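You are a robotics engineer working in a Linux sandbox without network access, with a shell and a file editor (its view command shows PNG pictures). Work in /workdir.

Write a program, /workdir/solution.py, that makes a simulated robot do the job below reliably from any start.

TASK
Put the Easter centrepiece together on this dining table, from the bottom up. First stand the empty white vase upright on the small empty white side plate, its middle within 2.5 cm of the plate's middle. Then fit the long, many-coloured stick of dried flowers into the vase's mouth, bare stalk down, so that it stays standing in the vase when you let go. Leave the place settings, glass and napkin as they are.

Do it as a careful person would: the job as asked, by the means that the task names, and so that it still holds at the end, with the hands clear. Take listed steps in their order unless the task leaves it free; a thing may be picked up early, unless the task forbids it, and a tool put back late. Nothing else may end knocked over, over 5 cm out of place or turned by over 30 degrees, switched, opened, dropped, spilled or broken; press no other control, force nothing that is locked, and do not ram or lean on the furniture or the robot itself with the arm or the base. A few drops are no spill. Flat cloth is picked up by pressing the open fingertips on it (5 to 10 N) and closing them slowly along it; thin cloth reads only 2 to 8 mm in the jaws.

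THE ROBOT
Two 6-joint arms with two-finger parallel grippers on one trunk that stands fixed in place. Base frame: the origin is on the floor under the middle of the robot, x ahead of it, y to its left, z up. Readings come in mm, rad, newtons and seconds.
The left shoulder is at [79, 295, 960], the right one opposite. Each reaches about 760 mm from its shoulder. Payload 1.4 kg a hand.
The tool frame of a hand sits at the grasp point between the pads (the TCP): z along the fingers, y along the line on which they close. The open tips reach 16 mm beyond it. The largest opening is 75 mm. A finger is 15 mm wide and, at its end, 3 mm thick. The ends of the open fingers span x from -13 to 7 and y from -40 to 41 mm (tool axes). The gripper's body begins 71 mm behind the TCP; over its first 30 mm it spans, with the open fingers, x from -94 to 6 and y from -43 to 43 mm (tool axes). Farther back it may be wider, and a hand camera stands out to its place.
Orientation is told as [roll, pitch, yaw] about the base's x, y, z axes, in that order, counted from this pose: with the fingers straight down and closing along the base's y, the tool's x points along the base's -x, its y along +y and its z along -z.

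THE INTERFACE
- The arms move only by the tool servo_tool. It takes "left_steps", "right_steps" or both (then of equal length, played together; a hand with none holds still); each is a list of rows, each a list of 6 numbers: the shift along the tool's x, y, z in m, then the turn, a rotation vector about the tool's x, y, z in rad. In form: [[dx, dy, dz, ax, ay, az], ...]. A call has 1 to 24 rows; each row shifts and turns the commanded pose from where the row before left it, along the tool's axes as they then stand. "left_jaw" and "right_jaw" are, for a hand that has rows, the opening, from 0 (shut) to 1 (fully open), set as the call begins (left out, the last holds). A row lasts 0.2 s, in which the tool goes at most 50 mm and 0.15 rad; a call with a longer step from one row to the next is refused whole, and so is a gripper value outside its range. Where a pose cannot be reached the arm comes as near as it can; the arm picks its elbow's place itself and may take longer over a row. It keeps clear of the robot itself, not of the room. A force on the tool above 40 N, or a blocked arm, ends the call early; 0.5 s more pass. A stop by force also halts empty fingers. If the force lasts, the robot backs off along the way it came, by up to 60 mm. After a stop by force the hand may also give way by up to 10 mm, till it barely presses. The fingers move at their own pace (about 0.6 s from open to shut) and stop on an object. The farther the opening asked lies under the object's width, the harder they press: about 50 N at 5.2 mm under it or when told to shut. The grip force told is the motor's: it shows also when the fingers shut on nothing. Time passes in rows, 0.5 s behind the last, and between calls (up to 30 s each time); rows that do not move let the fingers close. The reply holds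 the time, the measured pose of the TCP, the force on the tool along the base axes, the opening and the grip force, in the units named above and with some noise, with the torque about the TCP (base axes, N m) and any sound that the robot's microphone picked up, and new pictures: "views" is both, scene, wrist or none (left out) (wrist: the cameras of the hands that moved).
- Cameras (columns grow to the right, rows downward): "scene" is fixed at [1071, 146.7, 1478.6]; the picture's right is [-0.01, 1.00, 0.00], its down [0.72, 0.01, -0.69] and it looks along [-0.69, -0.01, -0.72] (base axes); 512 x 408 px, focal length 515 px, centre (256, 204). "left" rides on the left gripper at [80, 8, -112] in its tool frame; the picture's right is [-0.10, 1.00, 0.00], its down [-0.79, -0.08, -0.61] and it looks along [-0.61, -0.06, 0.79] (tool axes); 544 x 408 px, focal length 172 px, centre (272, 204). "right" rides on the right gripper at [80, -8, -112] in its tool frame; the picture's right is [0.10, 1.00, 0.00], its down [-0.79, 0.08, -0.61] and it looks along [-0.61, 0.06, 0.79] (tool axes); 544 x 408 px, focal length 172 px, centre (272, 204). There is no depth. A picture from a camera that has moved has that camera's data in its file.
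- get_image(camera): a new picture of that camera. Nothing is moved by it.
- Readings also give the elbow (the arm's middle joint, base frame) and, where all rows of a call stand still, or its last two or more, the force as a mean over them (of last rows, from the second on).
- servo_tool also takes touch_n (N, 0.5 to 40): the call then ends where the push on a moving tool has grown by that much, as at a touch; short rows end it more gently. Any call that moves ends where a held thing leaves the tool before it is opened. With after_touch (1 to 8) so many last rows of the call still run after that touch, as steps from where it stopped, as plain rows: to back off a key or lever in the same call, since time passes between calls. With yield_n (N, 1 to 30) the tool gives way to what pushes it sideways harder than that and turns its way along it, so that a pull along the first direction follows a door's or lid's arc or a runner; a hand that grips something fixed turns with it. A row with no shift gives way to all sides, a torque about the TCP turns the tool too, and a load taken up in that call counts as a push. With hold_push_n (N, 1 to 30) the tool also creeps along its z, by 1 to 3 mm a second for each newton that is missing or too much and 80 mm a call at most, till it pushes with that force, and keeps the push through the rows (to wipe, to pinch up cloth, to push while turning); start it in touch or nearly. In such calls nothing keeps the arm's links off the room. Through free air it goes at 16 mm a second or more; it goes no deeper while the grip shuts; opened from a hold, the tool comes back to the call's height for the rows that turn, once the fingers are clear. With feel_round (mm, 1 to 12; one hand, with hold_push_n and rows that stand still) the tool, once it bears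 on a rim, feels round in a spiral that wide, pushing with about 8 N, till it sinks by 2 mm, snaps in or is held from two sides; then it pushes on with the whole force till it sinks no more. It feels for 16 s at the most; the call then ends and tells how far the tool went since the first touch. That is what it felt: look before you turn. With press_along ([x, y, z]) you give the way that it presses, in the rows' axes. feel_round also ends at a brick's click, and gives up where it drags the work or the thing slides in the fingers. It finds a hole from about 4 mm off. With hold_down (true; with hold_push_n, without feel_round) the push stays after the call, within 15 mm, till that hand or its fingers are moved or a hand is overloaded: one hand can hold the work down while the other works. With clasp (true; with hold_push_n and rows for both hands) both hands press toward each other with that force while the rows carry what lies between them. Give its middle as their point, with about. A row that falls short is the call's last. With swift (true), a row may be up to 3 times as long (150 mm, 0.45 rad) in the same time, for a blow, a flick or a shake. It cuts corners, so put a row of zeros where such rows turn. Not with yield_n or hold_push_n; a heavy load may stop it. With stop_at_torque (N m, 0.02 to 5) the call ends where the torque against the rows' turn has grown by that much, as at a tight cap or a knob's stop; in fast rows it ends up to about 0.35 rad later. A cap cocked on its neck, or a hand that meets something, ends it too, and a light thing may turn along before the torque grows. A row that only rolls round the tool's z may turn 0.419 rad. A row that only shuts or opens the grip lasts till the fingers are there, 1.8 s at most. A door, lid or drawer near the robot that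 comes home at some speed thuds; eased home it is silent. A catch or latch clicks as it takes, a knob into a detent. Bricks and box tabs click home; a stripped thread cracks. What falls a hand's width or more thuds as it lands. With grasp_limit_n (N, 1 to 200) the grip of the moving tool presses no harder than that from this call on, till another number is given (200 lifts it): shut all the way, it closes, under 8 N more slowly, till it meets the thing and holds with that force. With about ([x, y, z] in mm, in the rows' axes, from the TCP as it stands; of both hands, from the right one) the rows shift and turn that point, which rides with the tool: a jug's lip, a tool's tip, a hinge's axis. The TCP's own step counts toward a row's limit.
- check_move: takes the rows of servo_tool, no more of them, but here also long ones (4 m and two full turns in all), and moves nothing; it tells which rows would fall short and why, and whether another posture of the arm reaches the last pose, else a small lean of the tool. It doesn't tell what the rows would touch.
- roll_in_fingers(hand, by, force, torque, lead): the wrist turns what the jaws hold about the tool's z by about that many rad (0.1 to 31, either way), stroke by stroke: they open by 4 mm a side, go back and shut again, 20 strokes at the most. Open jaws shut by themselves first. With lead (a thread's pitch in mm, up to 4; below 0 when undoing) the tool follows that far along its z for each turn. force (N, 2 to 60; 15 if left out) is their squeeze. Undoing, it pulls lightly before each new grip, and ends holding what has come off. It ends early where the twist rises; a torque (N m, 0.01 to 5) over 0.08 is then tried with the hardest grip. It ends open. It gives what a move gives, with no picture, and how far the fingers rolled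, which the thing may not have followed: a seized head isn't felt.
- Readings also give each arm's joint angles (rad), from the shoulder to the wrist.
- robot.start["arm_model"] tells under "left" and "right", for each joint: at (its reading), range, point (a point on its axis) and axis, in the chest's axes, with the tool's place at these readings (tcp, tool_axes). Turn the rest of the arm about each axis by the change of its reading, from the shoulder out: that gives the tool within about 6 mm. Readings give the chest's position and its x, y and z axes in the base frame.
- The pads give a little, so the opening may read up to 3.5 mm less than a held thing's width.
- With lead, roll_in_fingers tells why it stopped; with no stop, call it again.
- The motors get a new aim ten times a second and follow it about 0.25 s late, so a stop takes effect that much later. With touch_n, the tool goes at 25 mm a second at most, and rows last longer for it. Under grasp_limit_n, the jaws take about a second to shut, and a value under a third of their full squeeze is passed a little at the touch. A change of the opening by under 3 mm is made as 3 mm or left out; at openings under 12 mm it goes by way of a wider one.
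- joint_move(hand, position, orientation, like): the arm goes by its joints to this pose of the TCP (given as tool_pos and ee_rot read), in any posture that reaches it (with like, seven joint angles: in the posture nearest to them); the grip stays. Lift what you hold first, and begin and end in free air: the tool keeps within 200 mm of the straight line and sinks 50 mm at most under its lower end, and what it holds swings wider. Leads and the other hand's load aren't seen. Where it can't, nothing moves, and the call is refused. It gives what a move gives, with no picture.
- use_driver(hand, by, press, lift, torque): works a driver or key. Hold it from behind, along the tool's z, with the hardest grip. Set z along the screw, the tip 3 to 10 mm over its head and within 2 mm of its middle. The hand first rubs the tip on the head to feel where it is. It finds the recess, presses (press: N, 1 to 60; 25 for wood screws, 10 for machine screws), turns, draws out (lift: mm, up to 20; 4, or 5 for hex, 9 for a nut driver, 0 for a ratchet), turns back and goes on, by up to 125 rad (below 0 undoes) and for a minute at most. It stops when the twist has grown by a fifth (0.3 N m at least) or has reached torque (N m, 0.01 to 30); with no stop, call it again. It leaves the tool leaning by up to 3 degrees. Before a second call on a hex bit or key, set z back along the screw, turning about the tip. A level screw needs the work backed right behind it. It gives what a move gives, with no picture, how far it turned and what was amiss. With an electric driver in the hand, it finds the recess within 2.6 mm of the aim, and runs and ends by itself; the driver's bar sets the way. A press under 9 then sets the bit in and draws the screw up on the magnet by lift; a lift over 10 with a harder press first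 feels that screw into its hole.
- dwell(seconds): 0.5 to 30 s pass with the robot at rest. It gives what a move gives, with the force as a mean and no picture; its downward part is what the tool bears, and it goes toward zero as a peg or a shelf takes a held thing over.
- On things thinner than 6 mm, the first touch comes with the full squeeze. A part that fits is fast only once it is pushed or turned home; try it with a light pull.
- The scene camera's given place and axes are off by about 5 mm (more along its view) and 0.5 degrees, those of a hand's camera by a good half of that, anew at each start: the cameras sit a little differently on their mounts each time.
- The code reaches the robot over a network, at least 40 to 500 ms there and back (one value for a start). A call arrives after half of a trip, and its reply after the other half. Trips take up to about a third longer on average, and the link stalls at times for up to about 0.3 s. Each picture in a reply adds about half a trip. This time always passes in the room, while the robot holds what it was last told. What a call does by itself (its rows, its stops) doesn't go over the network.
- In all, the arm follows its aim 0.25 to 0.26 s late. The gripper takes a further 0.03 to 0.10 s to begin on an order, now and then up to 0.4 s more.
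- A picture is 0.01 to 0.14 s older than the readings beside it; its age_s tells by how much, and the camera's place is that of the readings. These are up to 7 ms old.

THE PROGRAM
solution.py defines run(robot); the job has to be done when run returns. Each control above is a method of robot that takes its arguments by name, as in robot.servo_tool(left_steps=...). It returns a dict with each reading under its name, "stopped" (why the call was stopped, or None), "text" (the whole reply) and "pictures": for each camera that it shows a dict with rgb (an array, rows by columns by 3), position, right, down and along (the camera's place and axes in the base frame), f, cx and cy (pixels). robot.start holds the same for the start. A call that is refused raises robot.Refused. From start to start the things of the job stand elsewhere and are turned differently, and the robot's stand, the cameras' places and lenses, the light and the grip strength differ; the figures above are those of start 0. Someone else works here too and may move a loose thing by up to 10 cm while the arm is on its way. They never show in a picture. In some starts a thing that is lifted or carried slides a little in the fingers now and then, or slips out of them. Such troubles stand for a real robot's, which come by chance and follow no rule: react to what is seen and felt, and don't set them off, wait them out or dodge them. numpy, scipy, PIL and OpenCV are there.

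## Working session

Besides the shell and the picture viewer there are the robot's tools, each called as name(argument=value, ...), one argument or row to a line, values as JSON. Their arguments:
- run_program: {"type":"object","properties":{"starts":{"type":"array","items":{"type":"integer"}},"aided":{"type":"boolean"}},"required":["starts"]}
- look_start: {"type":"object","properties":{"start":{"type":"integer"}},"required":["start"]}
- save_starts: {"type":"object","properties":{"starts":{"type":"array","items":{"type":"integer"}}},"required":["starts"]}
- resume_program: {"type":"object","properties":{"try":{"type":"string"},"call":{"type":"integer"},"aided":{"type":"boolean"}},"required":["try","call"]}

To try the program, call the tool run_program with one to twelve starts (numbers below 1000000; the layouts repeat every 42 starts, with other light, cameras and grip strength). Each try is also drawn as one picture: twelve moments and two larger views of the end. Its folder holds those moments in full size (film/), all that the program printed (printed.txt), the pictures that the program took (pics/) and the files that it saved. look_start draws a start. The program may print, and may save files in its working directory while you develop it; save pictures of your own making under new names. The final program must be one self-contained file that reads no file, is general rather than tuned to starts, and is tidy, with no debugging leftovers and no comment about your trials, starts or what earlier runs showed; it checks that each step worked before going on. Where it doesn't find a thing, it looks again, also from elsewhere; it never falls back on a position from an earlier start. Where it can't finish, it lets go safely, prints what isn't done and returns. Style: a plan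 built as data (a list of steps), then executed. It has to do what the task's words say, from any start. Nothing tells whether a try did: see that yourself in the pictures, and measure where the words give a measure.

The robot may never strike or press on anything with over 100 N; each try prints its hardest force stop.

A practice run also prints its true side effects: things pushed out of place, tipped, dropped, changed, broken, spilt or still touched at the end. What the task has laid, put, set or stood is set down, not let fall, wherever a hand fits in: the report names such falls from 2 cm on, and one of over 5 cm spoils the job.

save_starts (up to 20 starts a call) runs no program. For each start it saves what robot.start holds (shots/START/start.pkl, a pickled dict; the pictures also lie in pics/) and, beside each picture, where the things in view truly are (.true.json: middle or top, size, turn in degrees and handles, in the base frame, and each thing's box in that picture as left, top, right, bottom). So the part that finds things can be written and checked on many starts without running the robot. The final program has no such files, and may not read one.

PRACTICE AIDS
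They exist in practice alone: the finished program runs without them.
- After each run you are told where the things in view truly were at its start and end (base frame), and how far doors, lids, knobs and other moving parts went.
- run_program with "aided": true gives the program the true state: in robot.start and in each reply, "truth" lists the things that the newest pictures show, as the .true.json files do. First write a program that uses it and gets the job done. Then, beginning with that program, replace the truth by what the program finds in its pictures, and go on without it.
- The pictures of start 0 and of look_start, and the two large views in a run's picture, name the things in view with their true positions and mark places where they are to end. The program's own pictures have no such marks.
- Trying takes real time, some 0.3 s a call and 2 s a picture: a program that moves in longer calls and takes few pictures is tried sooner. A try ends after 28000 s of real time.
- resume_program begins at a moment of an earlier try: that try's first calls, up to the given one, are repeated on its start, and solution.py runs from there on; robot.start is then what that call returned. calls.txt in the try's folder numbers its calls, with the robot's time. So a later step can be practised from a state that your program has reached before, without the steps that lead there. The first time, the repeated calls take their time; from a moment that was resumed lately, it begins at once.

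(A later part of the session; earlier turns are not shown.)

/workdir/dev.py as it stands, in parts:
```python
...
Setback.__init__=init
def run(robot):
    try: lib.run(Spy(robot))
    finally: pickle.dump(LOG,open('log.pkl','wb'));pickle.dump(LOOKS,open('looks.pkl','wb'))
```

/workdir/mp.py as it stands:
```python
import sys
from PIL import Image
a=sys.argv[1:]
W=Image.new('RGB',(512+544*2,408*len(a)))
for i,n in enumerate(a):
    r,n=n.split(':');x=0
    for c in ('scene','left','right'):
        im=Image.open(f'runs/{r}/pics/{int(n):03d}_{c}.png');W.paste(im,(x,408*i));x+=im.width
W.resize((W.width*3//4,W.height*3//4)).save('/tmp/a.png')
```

run_program(
  starts=[165,166,167,168,169,170,171,172,173,174,175,176],
)

```text
start 165: the program ran to its end; ended at 271 s after 123 calls; force stops 0; side effects: none; picture: runs/118_start165/film.png
truly, at the start (base frame, mm): vase middle [680.0, 203.0, 820.0], turned -39.0 degrees; side plate middle [523.0, -28.0, 768.0], turned 135.0 degrees; dried flower palm middle [464.0, 47.0, 775.0], turned -135.0 degrees; tall glass middle [387.0, 111.0, 828.0], turned 135.0 degrees; folded daffodil napkin middle [409.0, 80.0, 837.0], turned -133.0 degrees; soup spoon middle [242.0, 258.0, 766.0], turned -42.0 degrees; boiled egg half middle [430.0, 344.0, 777.0], turned 39.0 degrees; soup plate middle [417.0, 357.0, 784.0], turned 126.0 degrees; glass charger plate middle [417.0, 361.0, 770.0], turned -154.0 degrees; sausage slice middle [422.0, 388.0, 773.0], turned 135.0 degrees; fork middle [718.0, -226.0, 766.0], turned 137.0 degrees
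truly, at the end (base frame, mm): vase middle [526.0, -31.0, 824.0], turned -61.0 degrees; side plate middle [523.0, -28.0, 768.0], turned 135.0 degrees; dried flower palm middle [565.0, 7.0, 928.0], turned 43.0 degrees; vase top [526.0, -31.0, 770.0], turned -61.0 degrees; boiled egg half middle [430.0, 344.0, 777.0], turned 39.0 degrees; soup plate middle [417.0, 357.0, 784.0], turned 126.0 degrees; glass charger plate middle [417.0, 361.0, 770.0], turned -154.0 degrees; sausage slice middle [422.0, 388.0, 773.0], turned 135.0 degrees; tall glass middle [387.0, 111.0, 828.0], turned 135.0 degrees; soup spoon middle [242.0, 258.0, 766.0], turned -42.0 degrees; folded daffodil napkin middle [409.0, 80.0, 837.0], turned -133.0 degrees; fork middle [525.0, 534.0, 766.0], turned -48.0 degrees; fork middle [718.0, -226.0, 766.0], turned 137.0 degrees

start 166: the program ran to its end; ended at 261 s after 128 calls; force stops 0; side effects: none; picture: runs/118_start166/film.png
truly, at the start (base frame, mm): vase middle [716.0, 166.0, 820.0], turned 39.0 degrees; side plate middle [559.0, -64.0, 768.0], turned 135.0 degrees; dried flower palm middle [500.0, 12.0, 775.0], turned -135.0 degrees; folded daffodil napkin middle [444.0, 45.0, 837.0], turned -133.0 degrees; tall glass middle [423.0, 76.0, 828.0], turned 135.0 degrees; sausage slice middle [457.0, 353.0, 773.0], turned 135.0 degrees; soup spoon middle [277.0, 223.0, 766.0], turned -42.0 degrees; soup plate middle [452.0, 322.0, 784.0], turned 126.0 degrees; glass charger plate middle [453.0, 325.0, 770.0], turned -154.0 degrees; boiled egg half middle [466.0, 309.0, 777.0], turned 39.0 degrees; fork middle [561.0, 498.0, 766.0], turned -48.0 degrees
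truly, at the end (base frame, mm): vase middle [559.0, -68.0, 824.0], turned 27.0 degrees; side plate middle [559.0, -64.0, 768.0], turned 135.0 degrees; dried flower palm middle [607.0, -42.0, 925.0], turned 28.0 degrees; vase top [559.0, -68.0, 770.0], turned 27.0 degrees; boiled egg half middle [466.0, 309.0, 777.0], turned 39.0 degrees; soup plate middle [452.0, 322.0, 784.0], turned 126.0 degrees; glass charger plate middle [453.0, 325.0, 770.0], turned -154.0 degrees; sausage slice middle [457.0, 353.0, 773.0], turned 135.0 degrees; tall glass middle [423.0, 76.0, 828.0], turned 135.0 degrees; folded daffodil napkin middle [444.0, 45.0, 837.0], turned -133.0 degrees; fork middle [561.0, 498.0, 766.0], turned -48.0 degrees; fork middle [753.0, -262.0, 766.0], turned 137.0 degrees; soup spoon middle [277.0, 223.0, 766.0], turned -42.0 degrees; tall glass middle [859.0, 504.0, 828.0], turned 135.0 degrees; folded daffodil napkin middle [888.0, 485.0, 837.0], turned -140.0 degrees

start 167: the program ran to its end; ended at 289 s after 127 calls; force stops 0; side effects: none; picture: runs/118_start167/film.png
truly, at the start (base frame, mm): vase middle [716.0, 181.0, 820.0], turned -70.0 degrees; side plate middle [559.0, -64.0, 768.0], turned 135.0 degrees; dried flower palm middle [500.0, 12.0, 775.0], turned -135.0 degrees; folded daffodil napkin middle [444.0, 45.0, 837.0], turned -133.0 degrees; tall glass middle [423.0, 76.0, 828.0], turned 135.0 degrees; sausage slice middle [457.0, 353.0, 773.0], turned 135.0 degrees; soup plate middle [452.0, 322.0, 784.0], turned 126.0 degrees; glass charger plate middle [453.0, 325.0, 770.0], turned -154.0 degrees; boiled egg half middle [466.0, 309.0, 777.0], turned 39.0 degrees; soup spoon middle [277.0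, 223.0, 766.0], turned -42.0 degrees; fork middle [561.0, 498.0, 766.0], turned -48.0 degrees
truly, at the end (base frame, mm): vase middle [561.0, -67.0, 824.0], turned -76.0 degrees; side plate middle [559.0, -64.0, 768.0], turned 135.0 degrees; dried flower palm middle [606.0, -39.0, 928.0], turned 30.0 degrees; vase top [561.0, -67.0, 770.0], turned -76.0 degrees; boiled egg half middle [466.0, 309.0, 777.0], turned 39.0 degrees; soup plate middle [452.0, 322.0, 784.0], turned 126.0 degrees; glass charger plate middle [453.0, 325.0, 770.0], turned -154.0 degrees; sausage slice middle [457.0, 353.0, 773.0], turned 135.0 degrees; tall glass middle [423.0, 76.0, 828.0], turned 135.0 degrees; folded daffodil napkin middle [444.0, 45.0, 837.0], turned -133.0 degrees; fork middle [561.0, 498.0, 766.0], turned -48.0 degrees; soup spoon middle [277.0, 223.0, 766.0], turned -42.0 degrees; fork middle [753.0, -262.0, 766.0], turned 137.0 degrees; tall glass middle [859.0, 504.0, 828.0], turned 135.0 degrees; folded daffodil napkin middle [888.0, 485.0, 837.0], turned -140.0 degrees

start 168: the program ran to its end; ended at 834 s after 298 calls; force stops 0; side effects: none; picture: runs/118_start168/film.png
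truly, at the start (base frame, mm): vase middle [671.0, 272.0, 820.0], turned 140.0 degrees; side plate middle [453.0, -28.0, 768.0], turned 135.0 degrees; dried flower palm middle [394.0, 47.0, 775.0], turned -135.0 degrees; folded daffodil napkin middle [338.0, 80.0, 837.0], turned -133.0 degrees; tall glass middle [317.0, 111.0, 828.0], turned 135.0 degrees; boiled egg half middle [360.0, 344.0, 777.0], turned 39.0 degrees; soup plate middle [346.0, 357.0, 784.0], turned 126.0 degrees; glass charger plate middle [346.0, 361.0, 770.0], turned -154.0 degrees; sausage slice middle [351.0, 388.0, 773.0], turned 135.0 degrees; soup spoon middle [171.0, 258.0, 766.0], turned -42.0 degrees; fork middle [455.0, 534.0, 766.0], turned -48.0 degrees
truly, at the end (base frame, mm): vase middle [452.0, -32.0, 824.0], turned 104.0 degrees; side plate middle [452.0, -28.0, 768.0], turned 135.0 degrees; dried flower palm middle [540.0, 218.0, 775.0], turned -143.0 degrees; vase top [452.0, -32.0, 770.0], turned 104.0 degrees; soup plate middle [346.0, 357.0, 784.0], turned 126.0 degrees; boiled egg half middle [360.0, 344.0, 777.0], turned 39.0 degrees; sausage slice middle [351.0, 388.0, 773.0], turned 135.0 degrees; glass charger plate middle [346.0, 361.0, 770.0], turned -154.0 degrees; fork middle [455.0, 534.0, 766.0], turned -48.0 degrees; fork middle [647.0, -226.0, 766.0], turned 137.0 degrees; soup spoon middle [171.0, 258.0, 766.0], turned -42.0 degrees; tall glass middle [317.0, 111.0, 828.0], turned 135.0 degrees; folded daffodil napkin middle [338.0, 80.0, 837.0], turned -133.0 degrees; soup spoon middle [604.0, 694.0, 766.0], turned -48.0 degrees
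Setback: the vase has slipped out of the fingers
Setback: the fingers did not get around the stick
Setback: the fingers did not get around the stick
Setback: the fingers did not get around the stick
Setback: the fingers did not get around the stick
Setback: the fingers did not get around the stick
Setback: the fingers did not get around the stick
Setback: the fingers did not get around the stick
Setback: the fingers did not get around the stick
Setback: the fingers did not get around the stick
Setback: the fingers did not get around the stick
Setback: the fingers did not get around the stick
Setback: the fingers did not get around the stick
Setback: the fingers did not get around the stick
Setback: the fingers did not get around the stick
Not done: stand the flower stick in the vase

start 169: the program ran to its end; ended at 248 s after 127 calls; force stops 0; side effects: none; picture: runs/118_start169/film.png
truly, at the start (base frame, mm): vase middle [643.0, 187.0, 820.0], turned 124.0 degrees; side plate middle [488.0, -64.0, 768.0], turned 135.0 degrees; dried flower palm middle [429.0, 12.0, 775.0], turned -135.0 degrees; folded daffodil napkin middle [374.0, 45.0, 837.0], turned -133.0 degrees; tall glass middle [352.0, 76.0, 828.0], turned 135.0 degrees; sausage slice middle [386.0, 353.0, 773.0], turned 135.0 degrees; soup plate middle [382.0, 322.0, 784.0], turned 126.0 degrees; glass charger plate middle [382.0, 325.0, 770.0], turned -154.0 degrees; boiled egg half middle [395.0, 309.0, 777.0], turned 39.0 degrees; fork middle [490.0, 498.0, 766.0], turned -48.0 degrees; soup spoon middle [206.0, 223.0, 766.0], turned -42.0 degrees
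truly, at the end (base frame, mm): vase middle [488.0, -65.0, 824.0], turned 114.0 degrees; side plate middle [488.0, -64.0, 768.0], turned 135.0 degrees; dried flower palm middle [534.0, -37.0, 926.0], turned 28.0 degrees; vase top [488.0, -65.0, 770.0], turned 114.0 degrees; boiled egg half middle [395.0, 309.0, 777.0], turned 39.0 degrees; soup plate middle [382.0, 322.0, 784.0], turned 126.0 degrees; glass charger plate middle [382.0, 325.0, 770.0], turned -154.0 degrees; sausage slice middle [386.0, 353.0, 773.0], turned 135.0 degrees; tall glass middle [352.0, 76.0, 828.0], turned 135.0 degrees; folded daffodil napkin middle [374.0, 45.0, 837.0], turned -133.0 degrees; fork middle [490.0, 498.0, 766.0], turned -48.0 degrees; soup spoon middle [206.0, 223.0, 766.0], turned -42.0 degrees; fork middle [682.0, -262.0, 766.0], turned 137.0 degrees; tall glass middle [789.0, 504.0, 828.0], turned 135.0 degrees; folded daffodil napkin middle [817.0, 485.0, 837.0], turned -140.0 degrees

start 170: the program ran to its end; ended at 535 s after 306 calls; force stops 0; side effects: easter palm broken; picture: runs/118_start170/film.png
truly, at the start (base frame, mm): vase middle [691.0, 288.0, 820.0], turned 146.0 degrees; side plate middle [488.0, 7.0, 768.0], turned 135.0 degrees; dried flower palm middle [429.0, 82.0, 775.0], turned -135.0 degrees; vase top [691.0, 288.0, 766.0], turned 146.0 degrees; tall glass middle [352.0, 146.0, 828.0], turned 135.0 degrees; folded daffodil napkin middle [374.0, 115.0, 837.0], turned -133.0 degrees; soup spoon middle [206.0, 294.0, 766.0], turned -42.0 degrees; boiled egg half middle [395.0, 380.0, 777.0], turned 39.0 degrees; soup plate middle [382.0, 393.0, 784.0], turned 126.0 degrees; glass charger plate middle [382.0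, 396.0, 770.0], turned -154.0 degrees; sausage slice middle [386.0, 424.0, 773.0], turned 135.0 degrees
truly, at the end (base frame, mm): vase middle [489.0, 3.0, 824.0], turned 125.0 degrees; side plate middle [488.0, 6.0, 768.0], turned 136.0 degrees; dried flower palm middle [497.0, 57.0, 925.0], turned 80.0 degrees; boiled egg half middle [395.0, 380.0, 777.0], turned 39.0 degrees; soup plate middle [381.0, 393.0, 784.0], turned 126.0 degrees; glass charger plate middle [382.0, 396.0, 770.0], turned -154.0 degrees; sausage slice middle [386.0, 424.0, 773.0], turned 135.0 degrees; soup spoon middle [206.0, 294.0, 766.0], turned -42.0 degrees; tall glass middle [352.0, 146.0, 828.0], turned 135.0 degrees; folded daffodil napkin middle [374.0, 115.0, 837.0], turned -133.0 degrees; fork middle [490.0, 569.0, 766.0], turned -48.0 degrees; fork middle [682.0, -191.0, 766.0], turned 137.0 degrees
Setback: the stalk did not go into the vase
Setback: the stick is no longer where it was
Setback: the stick cannot be stood in the vase

start 171: the program ran to its end; ended at 306 s after 139 calls; force stops 0; side effects: none; picture: runs/118_start171/film.png
truly, at the start (base frame, mm): vase middle [731.0, 263.0, 820.0], turned -29.0 degrees; side plate middle [523.0, -28.0, 768.0], turned 135.0 degrees; dried flower palm middle [464.0, 47.0, 775.0], turned -135.0 degrees; tall glass middle [387.0, 111.0, 828.0], turned 135.0 degrees; folded daffodil napkin middle [409.0, 80.0, 837.0], turned -133.0 degrees; soup spoon middle [242.0, 258.0, 766.0], turned -42.0 degrees; boiled egg half middle [430.0, 344.0, 777.0], turned 39.0 degrees; soup plate middle [417.0, 357.0, 784.0], turned 126.0 degrees; glass charger plate middle [417.0, 361.0, 770.0], turned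 -154.0 degrees; sausage slice middle [422.0, 388.0, 773.0], turned 135.0 degrees; fork middle [525.0, 534.0, 766.0], turned -48.0 degrees
truly, at the end (base frame, mm): vase middle [526.0, -32.0, 824.0], turned -31.0 degrees; side plate middle [523.0, -28.0, 768.0], turned 135.0 degrees; dried flower palm middle [499.0, 13.0, 928.0], turned 120.0 degrees; vase top [526.0, -32.0, 770.0], turned -31.0 degrees; boiled egg half middle [430.0, 344.0, 777.0], turned 39.0 degrees; soup plate middle [417.0, 357.0, 784.0], turned 126.0 degrees; glass charger plate middle [417.0, 361.0, 770.0], turned -154.0 degrees; sausage slice middle [422.0, 388.0, 773.0], turned 135.0 degrees; tall glass middle [387.0, 111.0, 828.0], turned 135.0 degrees; folded daffodil napkin middle [409.0, 80.0, 837.0], turned -133.0 degrees; fork middle [525.0, 534.0, 766.0], turned -48.0 degrees; soup spoon middle [242.0, 258.0, 766.0], turned -42.0 degrees; fork middle [718.0, -226.0, 766.0], turned 137.0 degrees; tall glass middle [824.0, 540.0, 828.0], turned 135.0 degrees; folded daffodil napkin middle [853.0, 520.0, 837.0], turned -140.0 degrees

start 172: the program ran to its end; ended at 244 s after 115 calls; force stops 0; side effects: none; picture: runs/118_start172/film.png
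truly, at the start (base frame, mm): vase middle [705.0, 214.0, 820.0], turned 135.0 degrees; side plate middle [488.0, -64.0, 768.0], turned 135.0 degrees; dried flower palm middle [429.0, 12.0, 775.0], turned -135.0 degrees; tall glass middle [352.0, 76.0, 828.0], turned 135.0 degrees; folded daffodil napkin middle [374.0, 45.0, 837.0], turned -133.0 degrees; boiled egg half middle [395.0, 309.0, 777.0], turned 39.0 degrees; soup plate middle [382.0, 322.0, 784.0], turned 126.0 degrees; soup spoon middle [206.0, 223.0, 766.0], turned -42.0 degrees; glass charger plate middle [382.0, 325.0, 770.0], turned -154.0 degrees; sausage slice middle [386.0, 353.0, 773.0], turned 135.0 degrees; fork middle [490.0, 498.0, 766.0], turned -48.0 degrees
truly, at the end (base frame, mm): vase middle [491.0, -66.0, 824.0], turned 123.0 degrees; side plate middle [488.0, -64.0, 768.0], turned 135.0 degrees; dried flower palm middle [528.0, -32.0, 929.0], turned 44.0 degrees; vase top [491.0, -66.0, 770.0], turned 123.0 degrees; boiled egg half middle [395.0, 309.0, 777.0], turned 39.0 degrees; soup plate middle [382.0, 322.0, 784.0], turned 126.0 degrees; glass charger plate middle [382.0, 325.0, 770.0], turned -154.0 degrees; sausage slice middle [386.0, 353.0, 773.0], turned 135.0 degrees; tall glass middle [352.0, 76.0, 828.0], turned 135.0 degrees; folded daffodil napkin middle [374.0, 45.0, 837.0], turned -133.0 degrees; fork middle [490.0, 498.0, 766.0], turned -48.0 degrees; soup spoon middle [206.0, 223.0, 766.0], turned -42.0 degrees; fork middle [682.0, -262.0, 766.0], turned 137.0 degrees; tall glass middle [789.0, 504.0, 828.0], turned 135.0 degrees; folded daffodil napkin middle [817.0, 485.0, 837.0], turned -140.0 degrees

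start 173: the program ran to its end; ended at 325 s after 165 calls; force stops 0; side effects: none; picture: runs/118_start173/film.png
truly, at the start (base frame, mm): vase middle [655.0, 260.0, 820.0], turned 23.0 degrees; side plate middle [488.0, 7.0, 768.0], turned 135.0 degrees; dried flower palm middle [429.0, 82.0, 775.0], turned -135.0 degrees; tall glass middle [352.0, 146.0, 828.0], turned 135.0 degrees; soup spoon middle [206.0, 294.0, 766.0], turned -42.0 degrees; boiled egg half middle [395.0, 380.0, 777.0], turned 39.0 degrees; soup plate middle [382.0, 393.0, 784.0], turned 126.0 degrees; glass charger plate middle [382.0, 396.0, 770.0], turned -154.0 degrees; folded daffodil napkin middle [374.0, 115.0, 837.0], turned -133.0 degrees; sausage slice middle [386.0, 424.0, 773.0], turned 135.0 degrees; fork middle [490.0, 569.0, 766.0], turned -48.0 degrees
truly, at the end (base frame, mm): vase middle [491.0, 5.0, 824.0], turned 1.0 degrees; side plate middle [488.0, 7.0, 768.0], turned 135.0 degrees; dried flower palm middle [494.0, 59.0, 928.0], turned 79.0 degrees; vase top [491.0, 5.0, 770.0], turned 1.0 degrees; boiled egg half middle [395.0, 380.0, 777.0], turned 39.0 degrees; soup plate middle [382.0, 393.0, 784.0], turned 126.0 degrees; glass charger plate middle [382.0, 396.0, 770.0], turned -154.0 degrees; sausage slice middle [386.0, 424.0, 773.0], turned 135.0 degrees; tall glass middle [352.0, 146.0, 828.0], turned 135.0 degrees; folded daffodil napkin middle [374.0, 115.0, 837.0], turned -133.0 degrees; soup spoon middle [206.0, 294.0, 766.0], turned -42.0 degrees; fork middle [490.0, 569.0, 766.0], turned -48.0 degrees; fork middle [682.0, -191.0, 766.0], turned 137.0 degrees
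Setback: stopped in row 9 (left hand): the held thing left the tool; the commanded pose is now the measured one

start 174: the program ran to its end; ended at 281 s after 129 calls; force stops 0; side effects: none; picture: runs/118_start174/film.png
truly, at the start (base frame, mm): vase middle [726.0, 18.0, 820.0], turned -8.0 degrees; side plate middle [350.0, -40.0, 768.0], turned 90.0 degrees; dried flower palm middle [362.0, 55.0, 775.0], turned -180.0 degrees; tall glass middle [352.0, 155.0, 828.0], turned 90.0 degrees; folded daffodil napkin middle [346.0, 117.0, 837.0], turned -178.0 degrees; fork middle [348.0, -317.0, 766.0], turned 92.0 degrees; soup spoon middle [353.0, 362.0, 766.0], turned -87.0 degrees; boiled egg half middle [548.0, 289.0, 777.0], turned -6.0 degrees; soup plate middle [552.0, -270.0, 784.0], turned -115.0 degrees; soup plate middle [547.0, 308.0, 784.0], turned 81.0 degrees; glass charger plate middle [550.0, -270.0, 770.0], turned 73.0 degrees; boiled egg half middle [549.0, -291.0, 777.0], turned -2.0 degrees; glass charger plate middle [550.0, 310.0, 770.0], turned 161.0 degrees; sausage slice middle [572.0, -252.0, 773.0], turned 90.0 degrees; sausage slice middle [573.0, 327.0, 773.0], turned 90.0 degrees
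truly, at the end (base frame, mm): vase middle [352.0, -43.0, 824.0], turned -12.0 degrees; side plate middle [350.0, -40.0, 768.0], turned 90.0 degrees; dried flower palm middle [399.0, -18.0, 927.0], turned 26.0 degrees; vase top [352.0, -43.0, 770.0], turned -12.0 degrees; fork middle [348.0, -317.0, 766.0], turned 92.0 degrees; boiled egg half middle [548.0, 289.0, 777.0], turned -6.0 degrees; soup plate middle [547.0, 308.0, 784.0], turned 81.0 degrees; glass charger plate middle [550.0, 310.0, 770.0], turned 161.0 degrees; sausage slice middle [573.0, 327.0, 773.0], turned 90.0 degrees; boiled egg half middle [549.0, -291.0, 777.0], turned -2.0 degrees; soup plate middle [552.0, -270.0, 784.0], turned -115.0 degrees; glass charger plate middle [550.0, -270.0, 770.0], turned 73.0 degrees; tall glass middle [352.0, 155.0, 828.0], turned 90.0 degrees; sausage slice middle [572.0, -252.0, 773.0], turned 90.0 degrees; folded daffodil napkin middle [346.0, 117.0, 837.0], turned -178.0 degrees; soup spoon middle [353.0, 362.0, 766.0], turned -87.0 degrees

start 175: the program ran to its end; ended at 333 s after 164 calls; force stops 0; side effects: none; picture: runs/118_start175/film.png
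truly, at the start (base frame, mm): vase middle [654.0, 189.0, 820.0], turned -152.0 degrees; side plate middle [488.0, -64.0, 768.0], turned 135.0 degrees; dried flower palm middle [429.0, 12.0, 775.0], turned -135.0 degrees; folded daffodil napkin middle [374.0, 45.0, 837.0], turned -133.0 degrees; boiled egg half middle [395.0, 309.0, 777.0], turned 39.0 degrees; soup plate middle [382.0, 322.0, 784.0], turned 126.0 degrees; tall glass middle [352.0, 76.0, 828.0], turned 135.0 degrees; soup spoon middle [206.0, 223.0, 766.0], turned -42.0 degrees; glass charger plate middle [382.0, 325.0, 770.0], turned -154.0 degrees; sausage slice middle [386.0, 353.0, 773.0], turned 135.0 degrees; fork middle [490.0, 498.0, 766.0], turned -48.0 degrees; fork middle [682.0, -262.0, 766.0], turned 137.0 degrees
truly, at the end (base frame, mm): vase middle [490.0, -66.0, 824.0], turned -164.0 degrees; side plate middle [488.0, -64.0, 768.0], turned 135.0 degrees; dried flower palm middle [527.0, -27.0, 928.0], turned 44.0 degrees; vase top [490.0, -66.0, 770.0], turned -164.0 degrees; boiled egg half middle [395.0, 309.0, 777.0], turned 39.0 degrees; soup plate middle [382.0, 322.0, 784.0], turned 126.0 degrees; glass charger plate middle [382.0, 325.0, 770.0], turned -154.0 degrees; sausage slice middle [386.0, 353.0, 773.0], turned 135.0 degrees; tall glass middle [352.0, 76.0, 828.0], turned 135.0 degrees; folded daffodil napkin middle [374.0, 45.0, 837.0], turned -133.0 degrees; fork middle [490.0, 498.0, 766.0], turned -48.0 degrees; soup spoon middle [206.0, 223.0, 766.0], turned -42.0 degrees; fork middle [682.0, -262.0, 766.0], turned 137.0 degrees; tall glass middle [789.0, 504.0, 828.0], turned 135.0 degrees; folded daffodil napkin middle [817.0, 485.0, 837.0], turned -140.0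 degrees

start 176: the program ran to its end; ended at 316 s after 132 calls; force stops 0; side effects: none; picture: runs/118_start176/film.png
truly, at the start (base frame, mm): vase middle [644.0, 186.0, 820.0], turned -119.0 degrees; side plate middle [488.0, -64.0, 768.0], turned 135.0 degrees; dried flower palm middle [429.0, 12.0, 775.0], turned -135.0 degrees; folded daffodil napkin middle [374.0, 45.0, 837.0], turned -133.0 degrees; tall glass middle [352.0, 76.0, 828.0], turned 135.0 degrees; soup spoon middle [206.0, 223.0, 766.0], turned -42.0 degrees; boiled egg half middle [395.0, 309.0, 777.0], turned 39.0 degrees; soup plate middle [382.0, 322.0, 784.0], turned 126.0 degrees; glass charger plate middle [382.0, 325.0, 770.0], turned -154.0 degrees; sausage slice middle [386.0, 353.0, 773.0], turned 135.0 degrees
truly, at the end (base frame, mm): vase middle [489.0, -65.0, 824.0], turned -120.0 degrees; side plate middle [488.0, -64.0, 768.0], turned 135.0 degrees; dried flower palm middle [519.0, -20.0, 926.0], turned 58.0 degrees; vase top [489.0, -65.0, 770.0], turned -120.0 degrees; boiled egg half middle [395.0, 309.0, 777.0], turned 39.0 degrees; soup plate middle [382.0, 322.0, 784.0], turned 126.0 degrees; glass charger plate middle [382.0, 325.0, 770.0], turned -154.0 degrees; sausage slice middle [386.0, 353.0, 773.0], turned 135.0 degrees; tall glass middle [352.0, 76.0, 828.0], turned 135.0 degrees; folded daffodil napkin middle [374.0, 45.0, 837.0], turned -133.0 degrees; soup spoon middle [206.0, 223.0, 766.0], turned -42.0 degrees; fork middle [490.0, 498.0, 766.0], turned -48.0 degrees; fork middle [682.0, -262.0, 766.0], turned 137.0 degrees
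```

View /workdir/runs/118_start168/film.png

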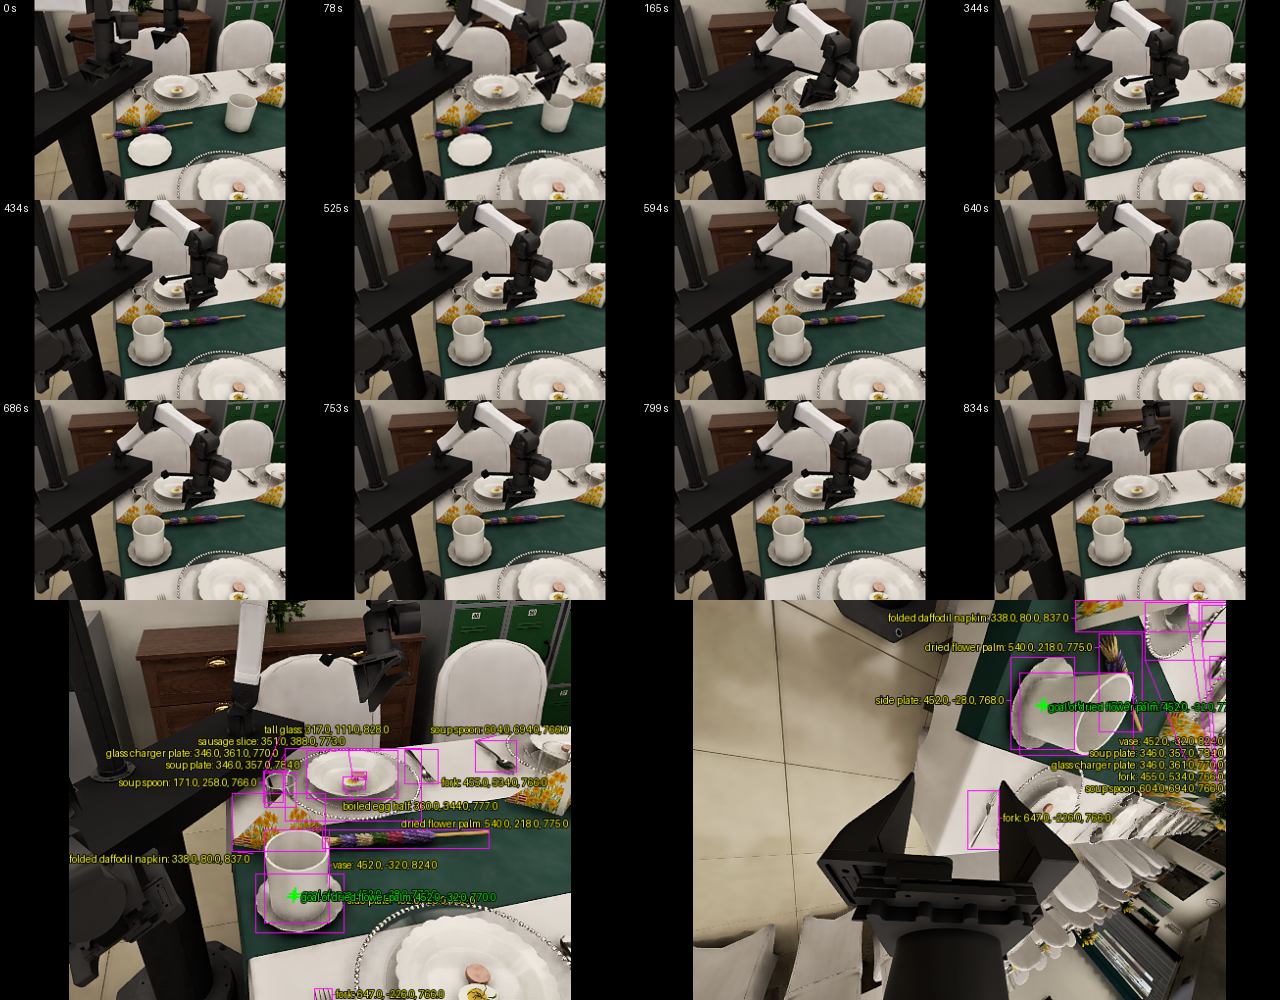

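View /workdir/runs/118_start170/film.png

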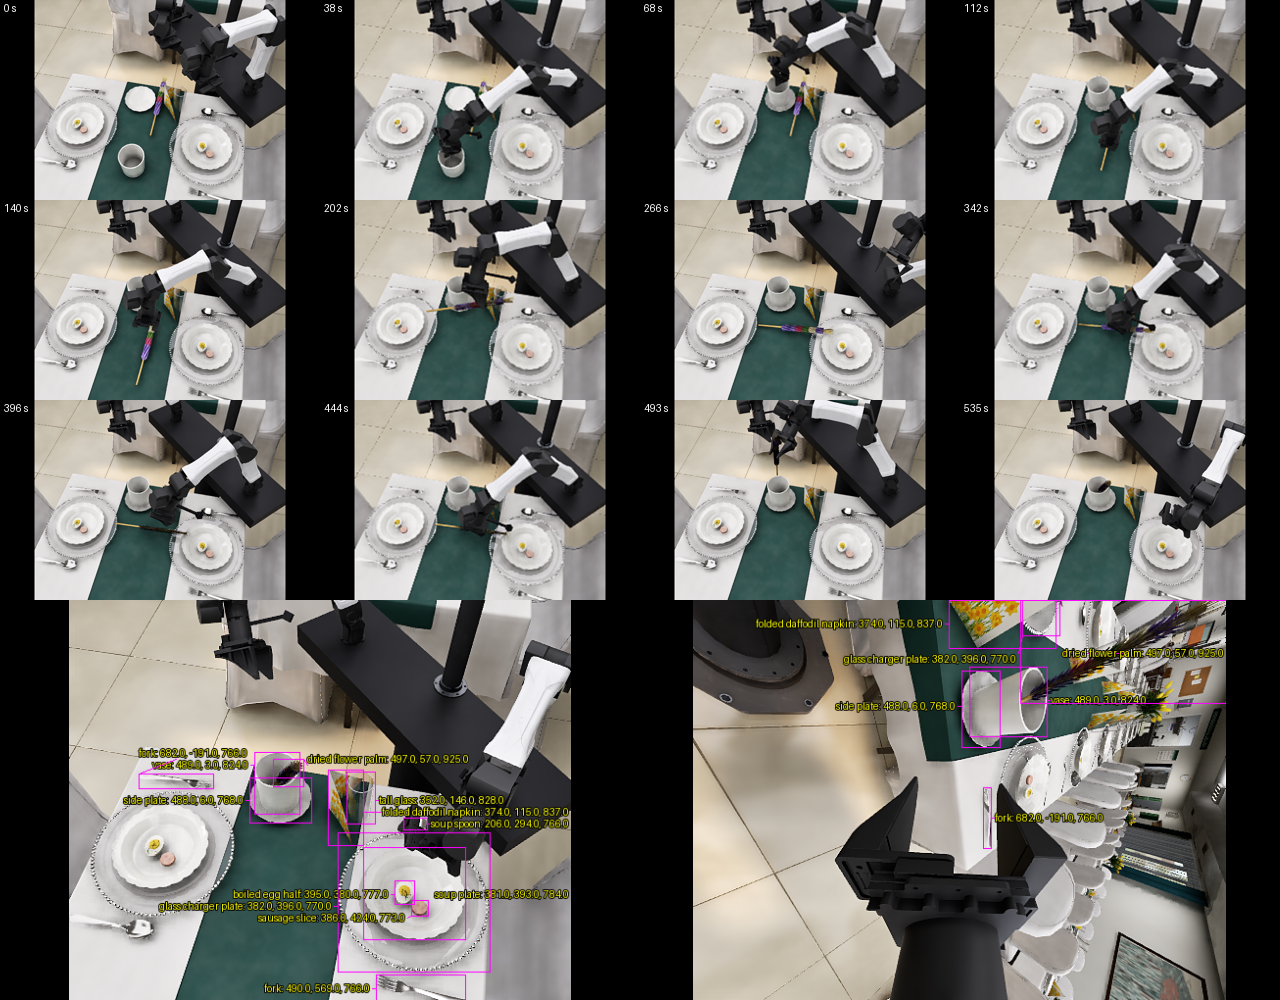

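```bash
cd /workdir; for r in 168 170; do echo $r; ls runs/118_start$r/pics | grep scene.png | cut -c1-3 | tr '\n' ' '; echo; done; cat replay.py | head -50; cat runs/118_start168/pics/001_left.json
```

```text
168
000 001 006 009 012 021 030 033 036 038 049 055 059 072 075 078 080 090 092 094 096 107 109 111 113 124 126 128 130 141 143 145 147 157 159 161 163 173 175 177 179 189 191 193 195 205 207 209 211 221 223 225 227 237 239 241 243 253 255 257 259 269 271 273 275 285 287 289 291 301 303 305 307 317 319 
170
000 001 006 009 011 020 025 038 041 044 046 058 061 064 066 114 122 128 148 150 152 156 158 160 162 235 250 252 254 256 303 309 314 320 329 333 
"""re-run the unchanged program on a run's logged replies to get looks.pkl"""
import sys,glob,os,pickle,json,cv2,re
sys.path.insert(0,'/workdir')
run=os.path.abspath(glob.glob('runs/'+sys.argv[1]+'*')[0]);n=int(re.search(r'start(\d+)',run)[1]);stop=int(sys.argv[2])
start=pickle.load(open(f'shots/{n}/start.pkl','rb'))
LOG0=pickle.load(open(run+'/log.pkl','rb'));ids=sorted(f[-13:-10] for f in glob.glob(run+'/pics/*_scene.png'))[1:]
os.makedirs('/tmp/rp',exist_ok=True);os.chdir('/tmp/rp')
import dev
class End(BaseException): pass
class R:
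    Refused=KeyError
    def __init__(s): s.start=start;s.k=0
    def servo_tool(s,**k):
        if s.k>=min(stop,len(LOG0)): raise End
        _,k0,r=LOG0[s.k];s.k+=1;r=dict(r)
        assert k0.get('views')==k.get('views'),s.k
        if k.get('views'):
            i=ids.pop(0);r['pictures']={}
            for c in start['pictures']:
                j=json.load(open(f'{run}/pics/{i}_{c}.json'));j['rgb']=cv2.imread(f'{run}/pics/{i}_{c}.png')[...,::-1].copy();r['pictures'][c]=j
        return r
try: dev.run(R())
except End: pass
os.system(f'cp looks.pkl {run}/')
{"position": [226.6, 289.4, 1141.3], "right": [0.0947, 0.9955, 0.007], "down": [0.7857, -0.0791, 0.6135], "along": [0.6112, -0.0527, -0.7896], "f": 172.0, "cx": 272.0, "cy": 204.0, "age_s": 0.038}
```

```bash
cd /workdir && python3 mp.py 118_start170:114 118_start170:122 118_start170:128 118_start170:148; cp dev.py solution.py; sed -i 's/^def run(robot):/lib.ATTEMPTS=5\ndef run(robot):/' solution.py; sed -n 95,135p runs/118_start170/calls.txt | cut -d' ' -f1,2 | tr '\n' ';'
```

```text
95 193.4;96 194.3;97 195.1;98 201.7;99 207.1;100 209.3;101 210.1;102 213.1;103 213.9;104 214.7;105 216.5;106 219.9;107 220.8;108 223.5;109 224.4;110 225.2;111 226.4;112 227.2;113 228.0;114 228.8;115 234.2;116 239.7;117 245.1;118 248.1;119 248.9;120 250.5;121 251.3;122 252.1;123 253.4;124 254.8;125 255.6;126 264.5;127 265.6;128 274.3;129 275.1;130 278.8;131 280.2;132 281.6;133 282.4;134 291.3;135 292.3;
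```

View /tmp/a.png

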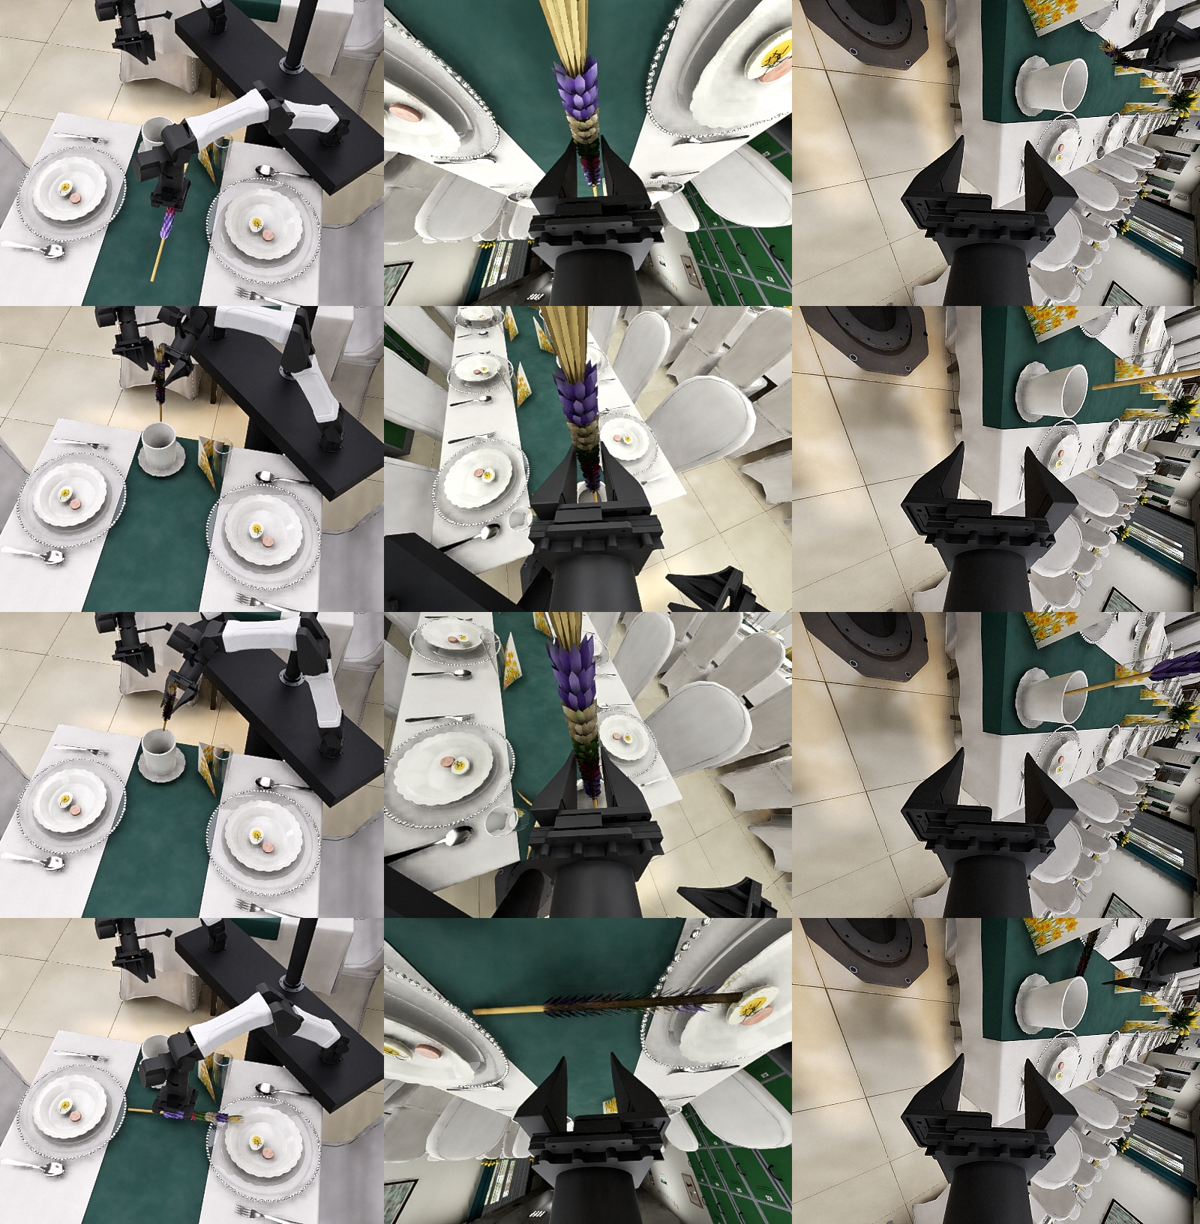

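run_program(
  starts=[168,170],
  aided=true,
)

```text
start 168: the program ran to its end; ended at 261 s after 114 calls; force stops 0; side effects: none; picture: runs/119_start168/film.png
truly, at the start (base frame, mm): vase middle [671.0, 272.0, 820.0], turned 140.0 degrees; side plate middle [453.0, -28.0, 768.0], turned 135.0 degrees; dried flower palm middle [394.0, 47.0, 775.0], turned -135.0 degrees; folded daffodil napkin middle [338.0, 80.0, 837.0], turned -133.0 degrees; tall glass middle [317.0, 111.0, 828.0], turned 135.0 degrees; boiled egg half middle [360.0, 344.0, 777.0], turned 39.0 degrees; soup plate middle [346.0, 357.0, 784.0], turned 126.0 degrees; glass charger plate middle [346.0, 361.0, 770.0], turned -154.0 degrees; sausage slice middle [351.0, 388.0, 773.0], turned 135.0 degrees; soup spoon middle [171.0, 258.0, 766.0], turned -42.0 degrees; fork middle [455.0, 534.0, 766.0], turned -48.0 degrees
truly, at the end (base frame, mm): vase middle [454.0, -31.0, 824.0], turned 111.0 degrees; side plate middle [453.0, -28.0, 768.0], turned 135.0 degrees; dried flower palm middle [485.0, 13.0, 928.0], turned 50.0 degrees; vase top [454.0, -31.0, 770.0], turned 111.0 degrees; boiled egg half middle [360.0, 344.0, 777.0], turned 39.0 degrees; soup plate middle [346.0, 357.0, 784.0], turned 126.0 degrees; glass charger plate middle [346.0, 361.0, 770.0], turned -154.0 degrees; sausage slice middle [351.0, 388.0, 773.0], turned 135.0 degrees; tall glass middle [317.0, 111.0, 828.0], turned 135.0 degrees; folded daffodil napkin middle [338.0, 80.0, 837.0], turned -133.0 degrees; fork middle [455.0, 534.0, 766.0], turned -48.0 degrees; soup spoon middle [171.0, 258.0, 766.0], turned -42.0 degrees; fork middle [647.0, -226.0, 766.0], turned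 137.0 degrees; tall glass middle [753.0, 540.0, 828.0], turned 135.0 degrees; folded daffodil napkin middle [782.0, 520.0, 837.0], turned -140.0 degrees

start 170: the program ran to its end; ended at 292 s after 131 calls; force stops 0; side effects: none; picture: runs/119_start170/film.png
truly, at the start (base frame, mm): vase middle [691.0, 288.0, 820.0], turned 146.0 degrees; side plate middle [488.0, 7.0, 768.0], turned 135.0 degrees; dried flower palm middle [429.0, 82.0, 775.0], turned -135.0 degrees; vase top [691.0, 288.0, 766.0], turned 146.0 degrees; tall glass middle [352.0, 146.0, 828.0], turned 135.0 degrees; folded daffodil napkin middle [374.0, 115.0, 837.0], turned -133.0 degrees; soup spoon middle [206.0, 294.0, 766.0], turned -42.0 degrees; boiled egg half middle [395.0, 380.0, 777.0], turned 39.0 degrees; soup plate middle [382.0, 393.0, 784.0], turned 126.0 degrees; glass charger plate middle [382.0, 396.0, 770.0], turned -154.0 degrees; sausage slice middle [386.0, 424.0, 773.0], turned 135.0 degrees
truly, at the end (base frame, mm): vase middle [487.0, 3.0, 824.0], turned 125.0 degrees; side plate middle [488.0, 7.0, 768.0], turned 135.0 degrees; dried flower palm middle [441.0, 28.0, 928.0], turned 149.0 degrees; vase top [487.0, 3.0, 770.0], turned 125.0 degrees; boiled egg half middle [395.0, 380.0, 777.0], turned 39.0 degrees; soup plate middle [382.0, 393.0, 784.0], turned 126.0 degrees; glass charger plate middle [382.0, 396.0, 770.0], turned -154.0 degrees; sausage slice middle [386.0, 424.0, 773.0], turned 135.0 degrees; tall glass middle [352.0, 146.0, 828.0], turned 135.0 degrees; folded daffodil napkin middle [374.0, 115.0, 837.0], turned -133.0 degrees; soup spoon middle [206.0, 294.0, 766.0], turned -42.0 degrees; fork middle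 [490.0, 569.0, 766.0], turned -48.0 degrees; fork middle [682.0, -191.0, 766.0], turned 137.0 degrees
```

save_starts(
  starts=[168,170],
)

```text
shots/168: start.pkl, pics/000_scene.true.json, pics/000_right.true.json, pics/000_left.true.json
shots/170: start.pkl, pics/000_scene.true.json, pics/000_right.true.json, pics/000_left.true.json
```

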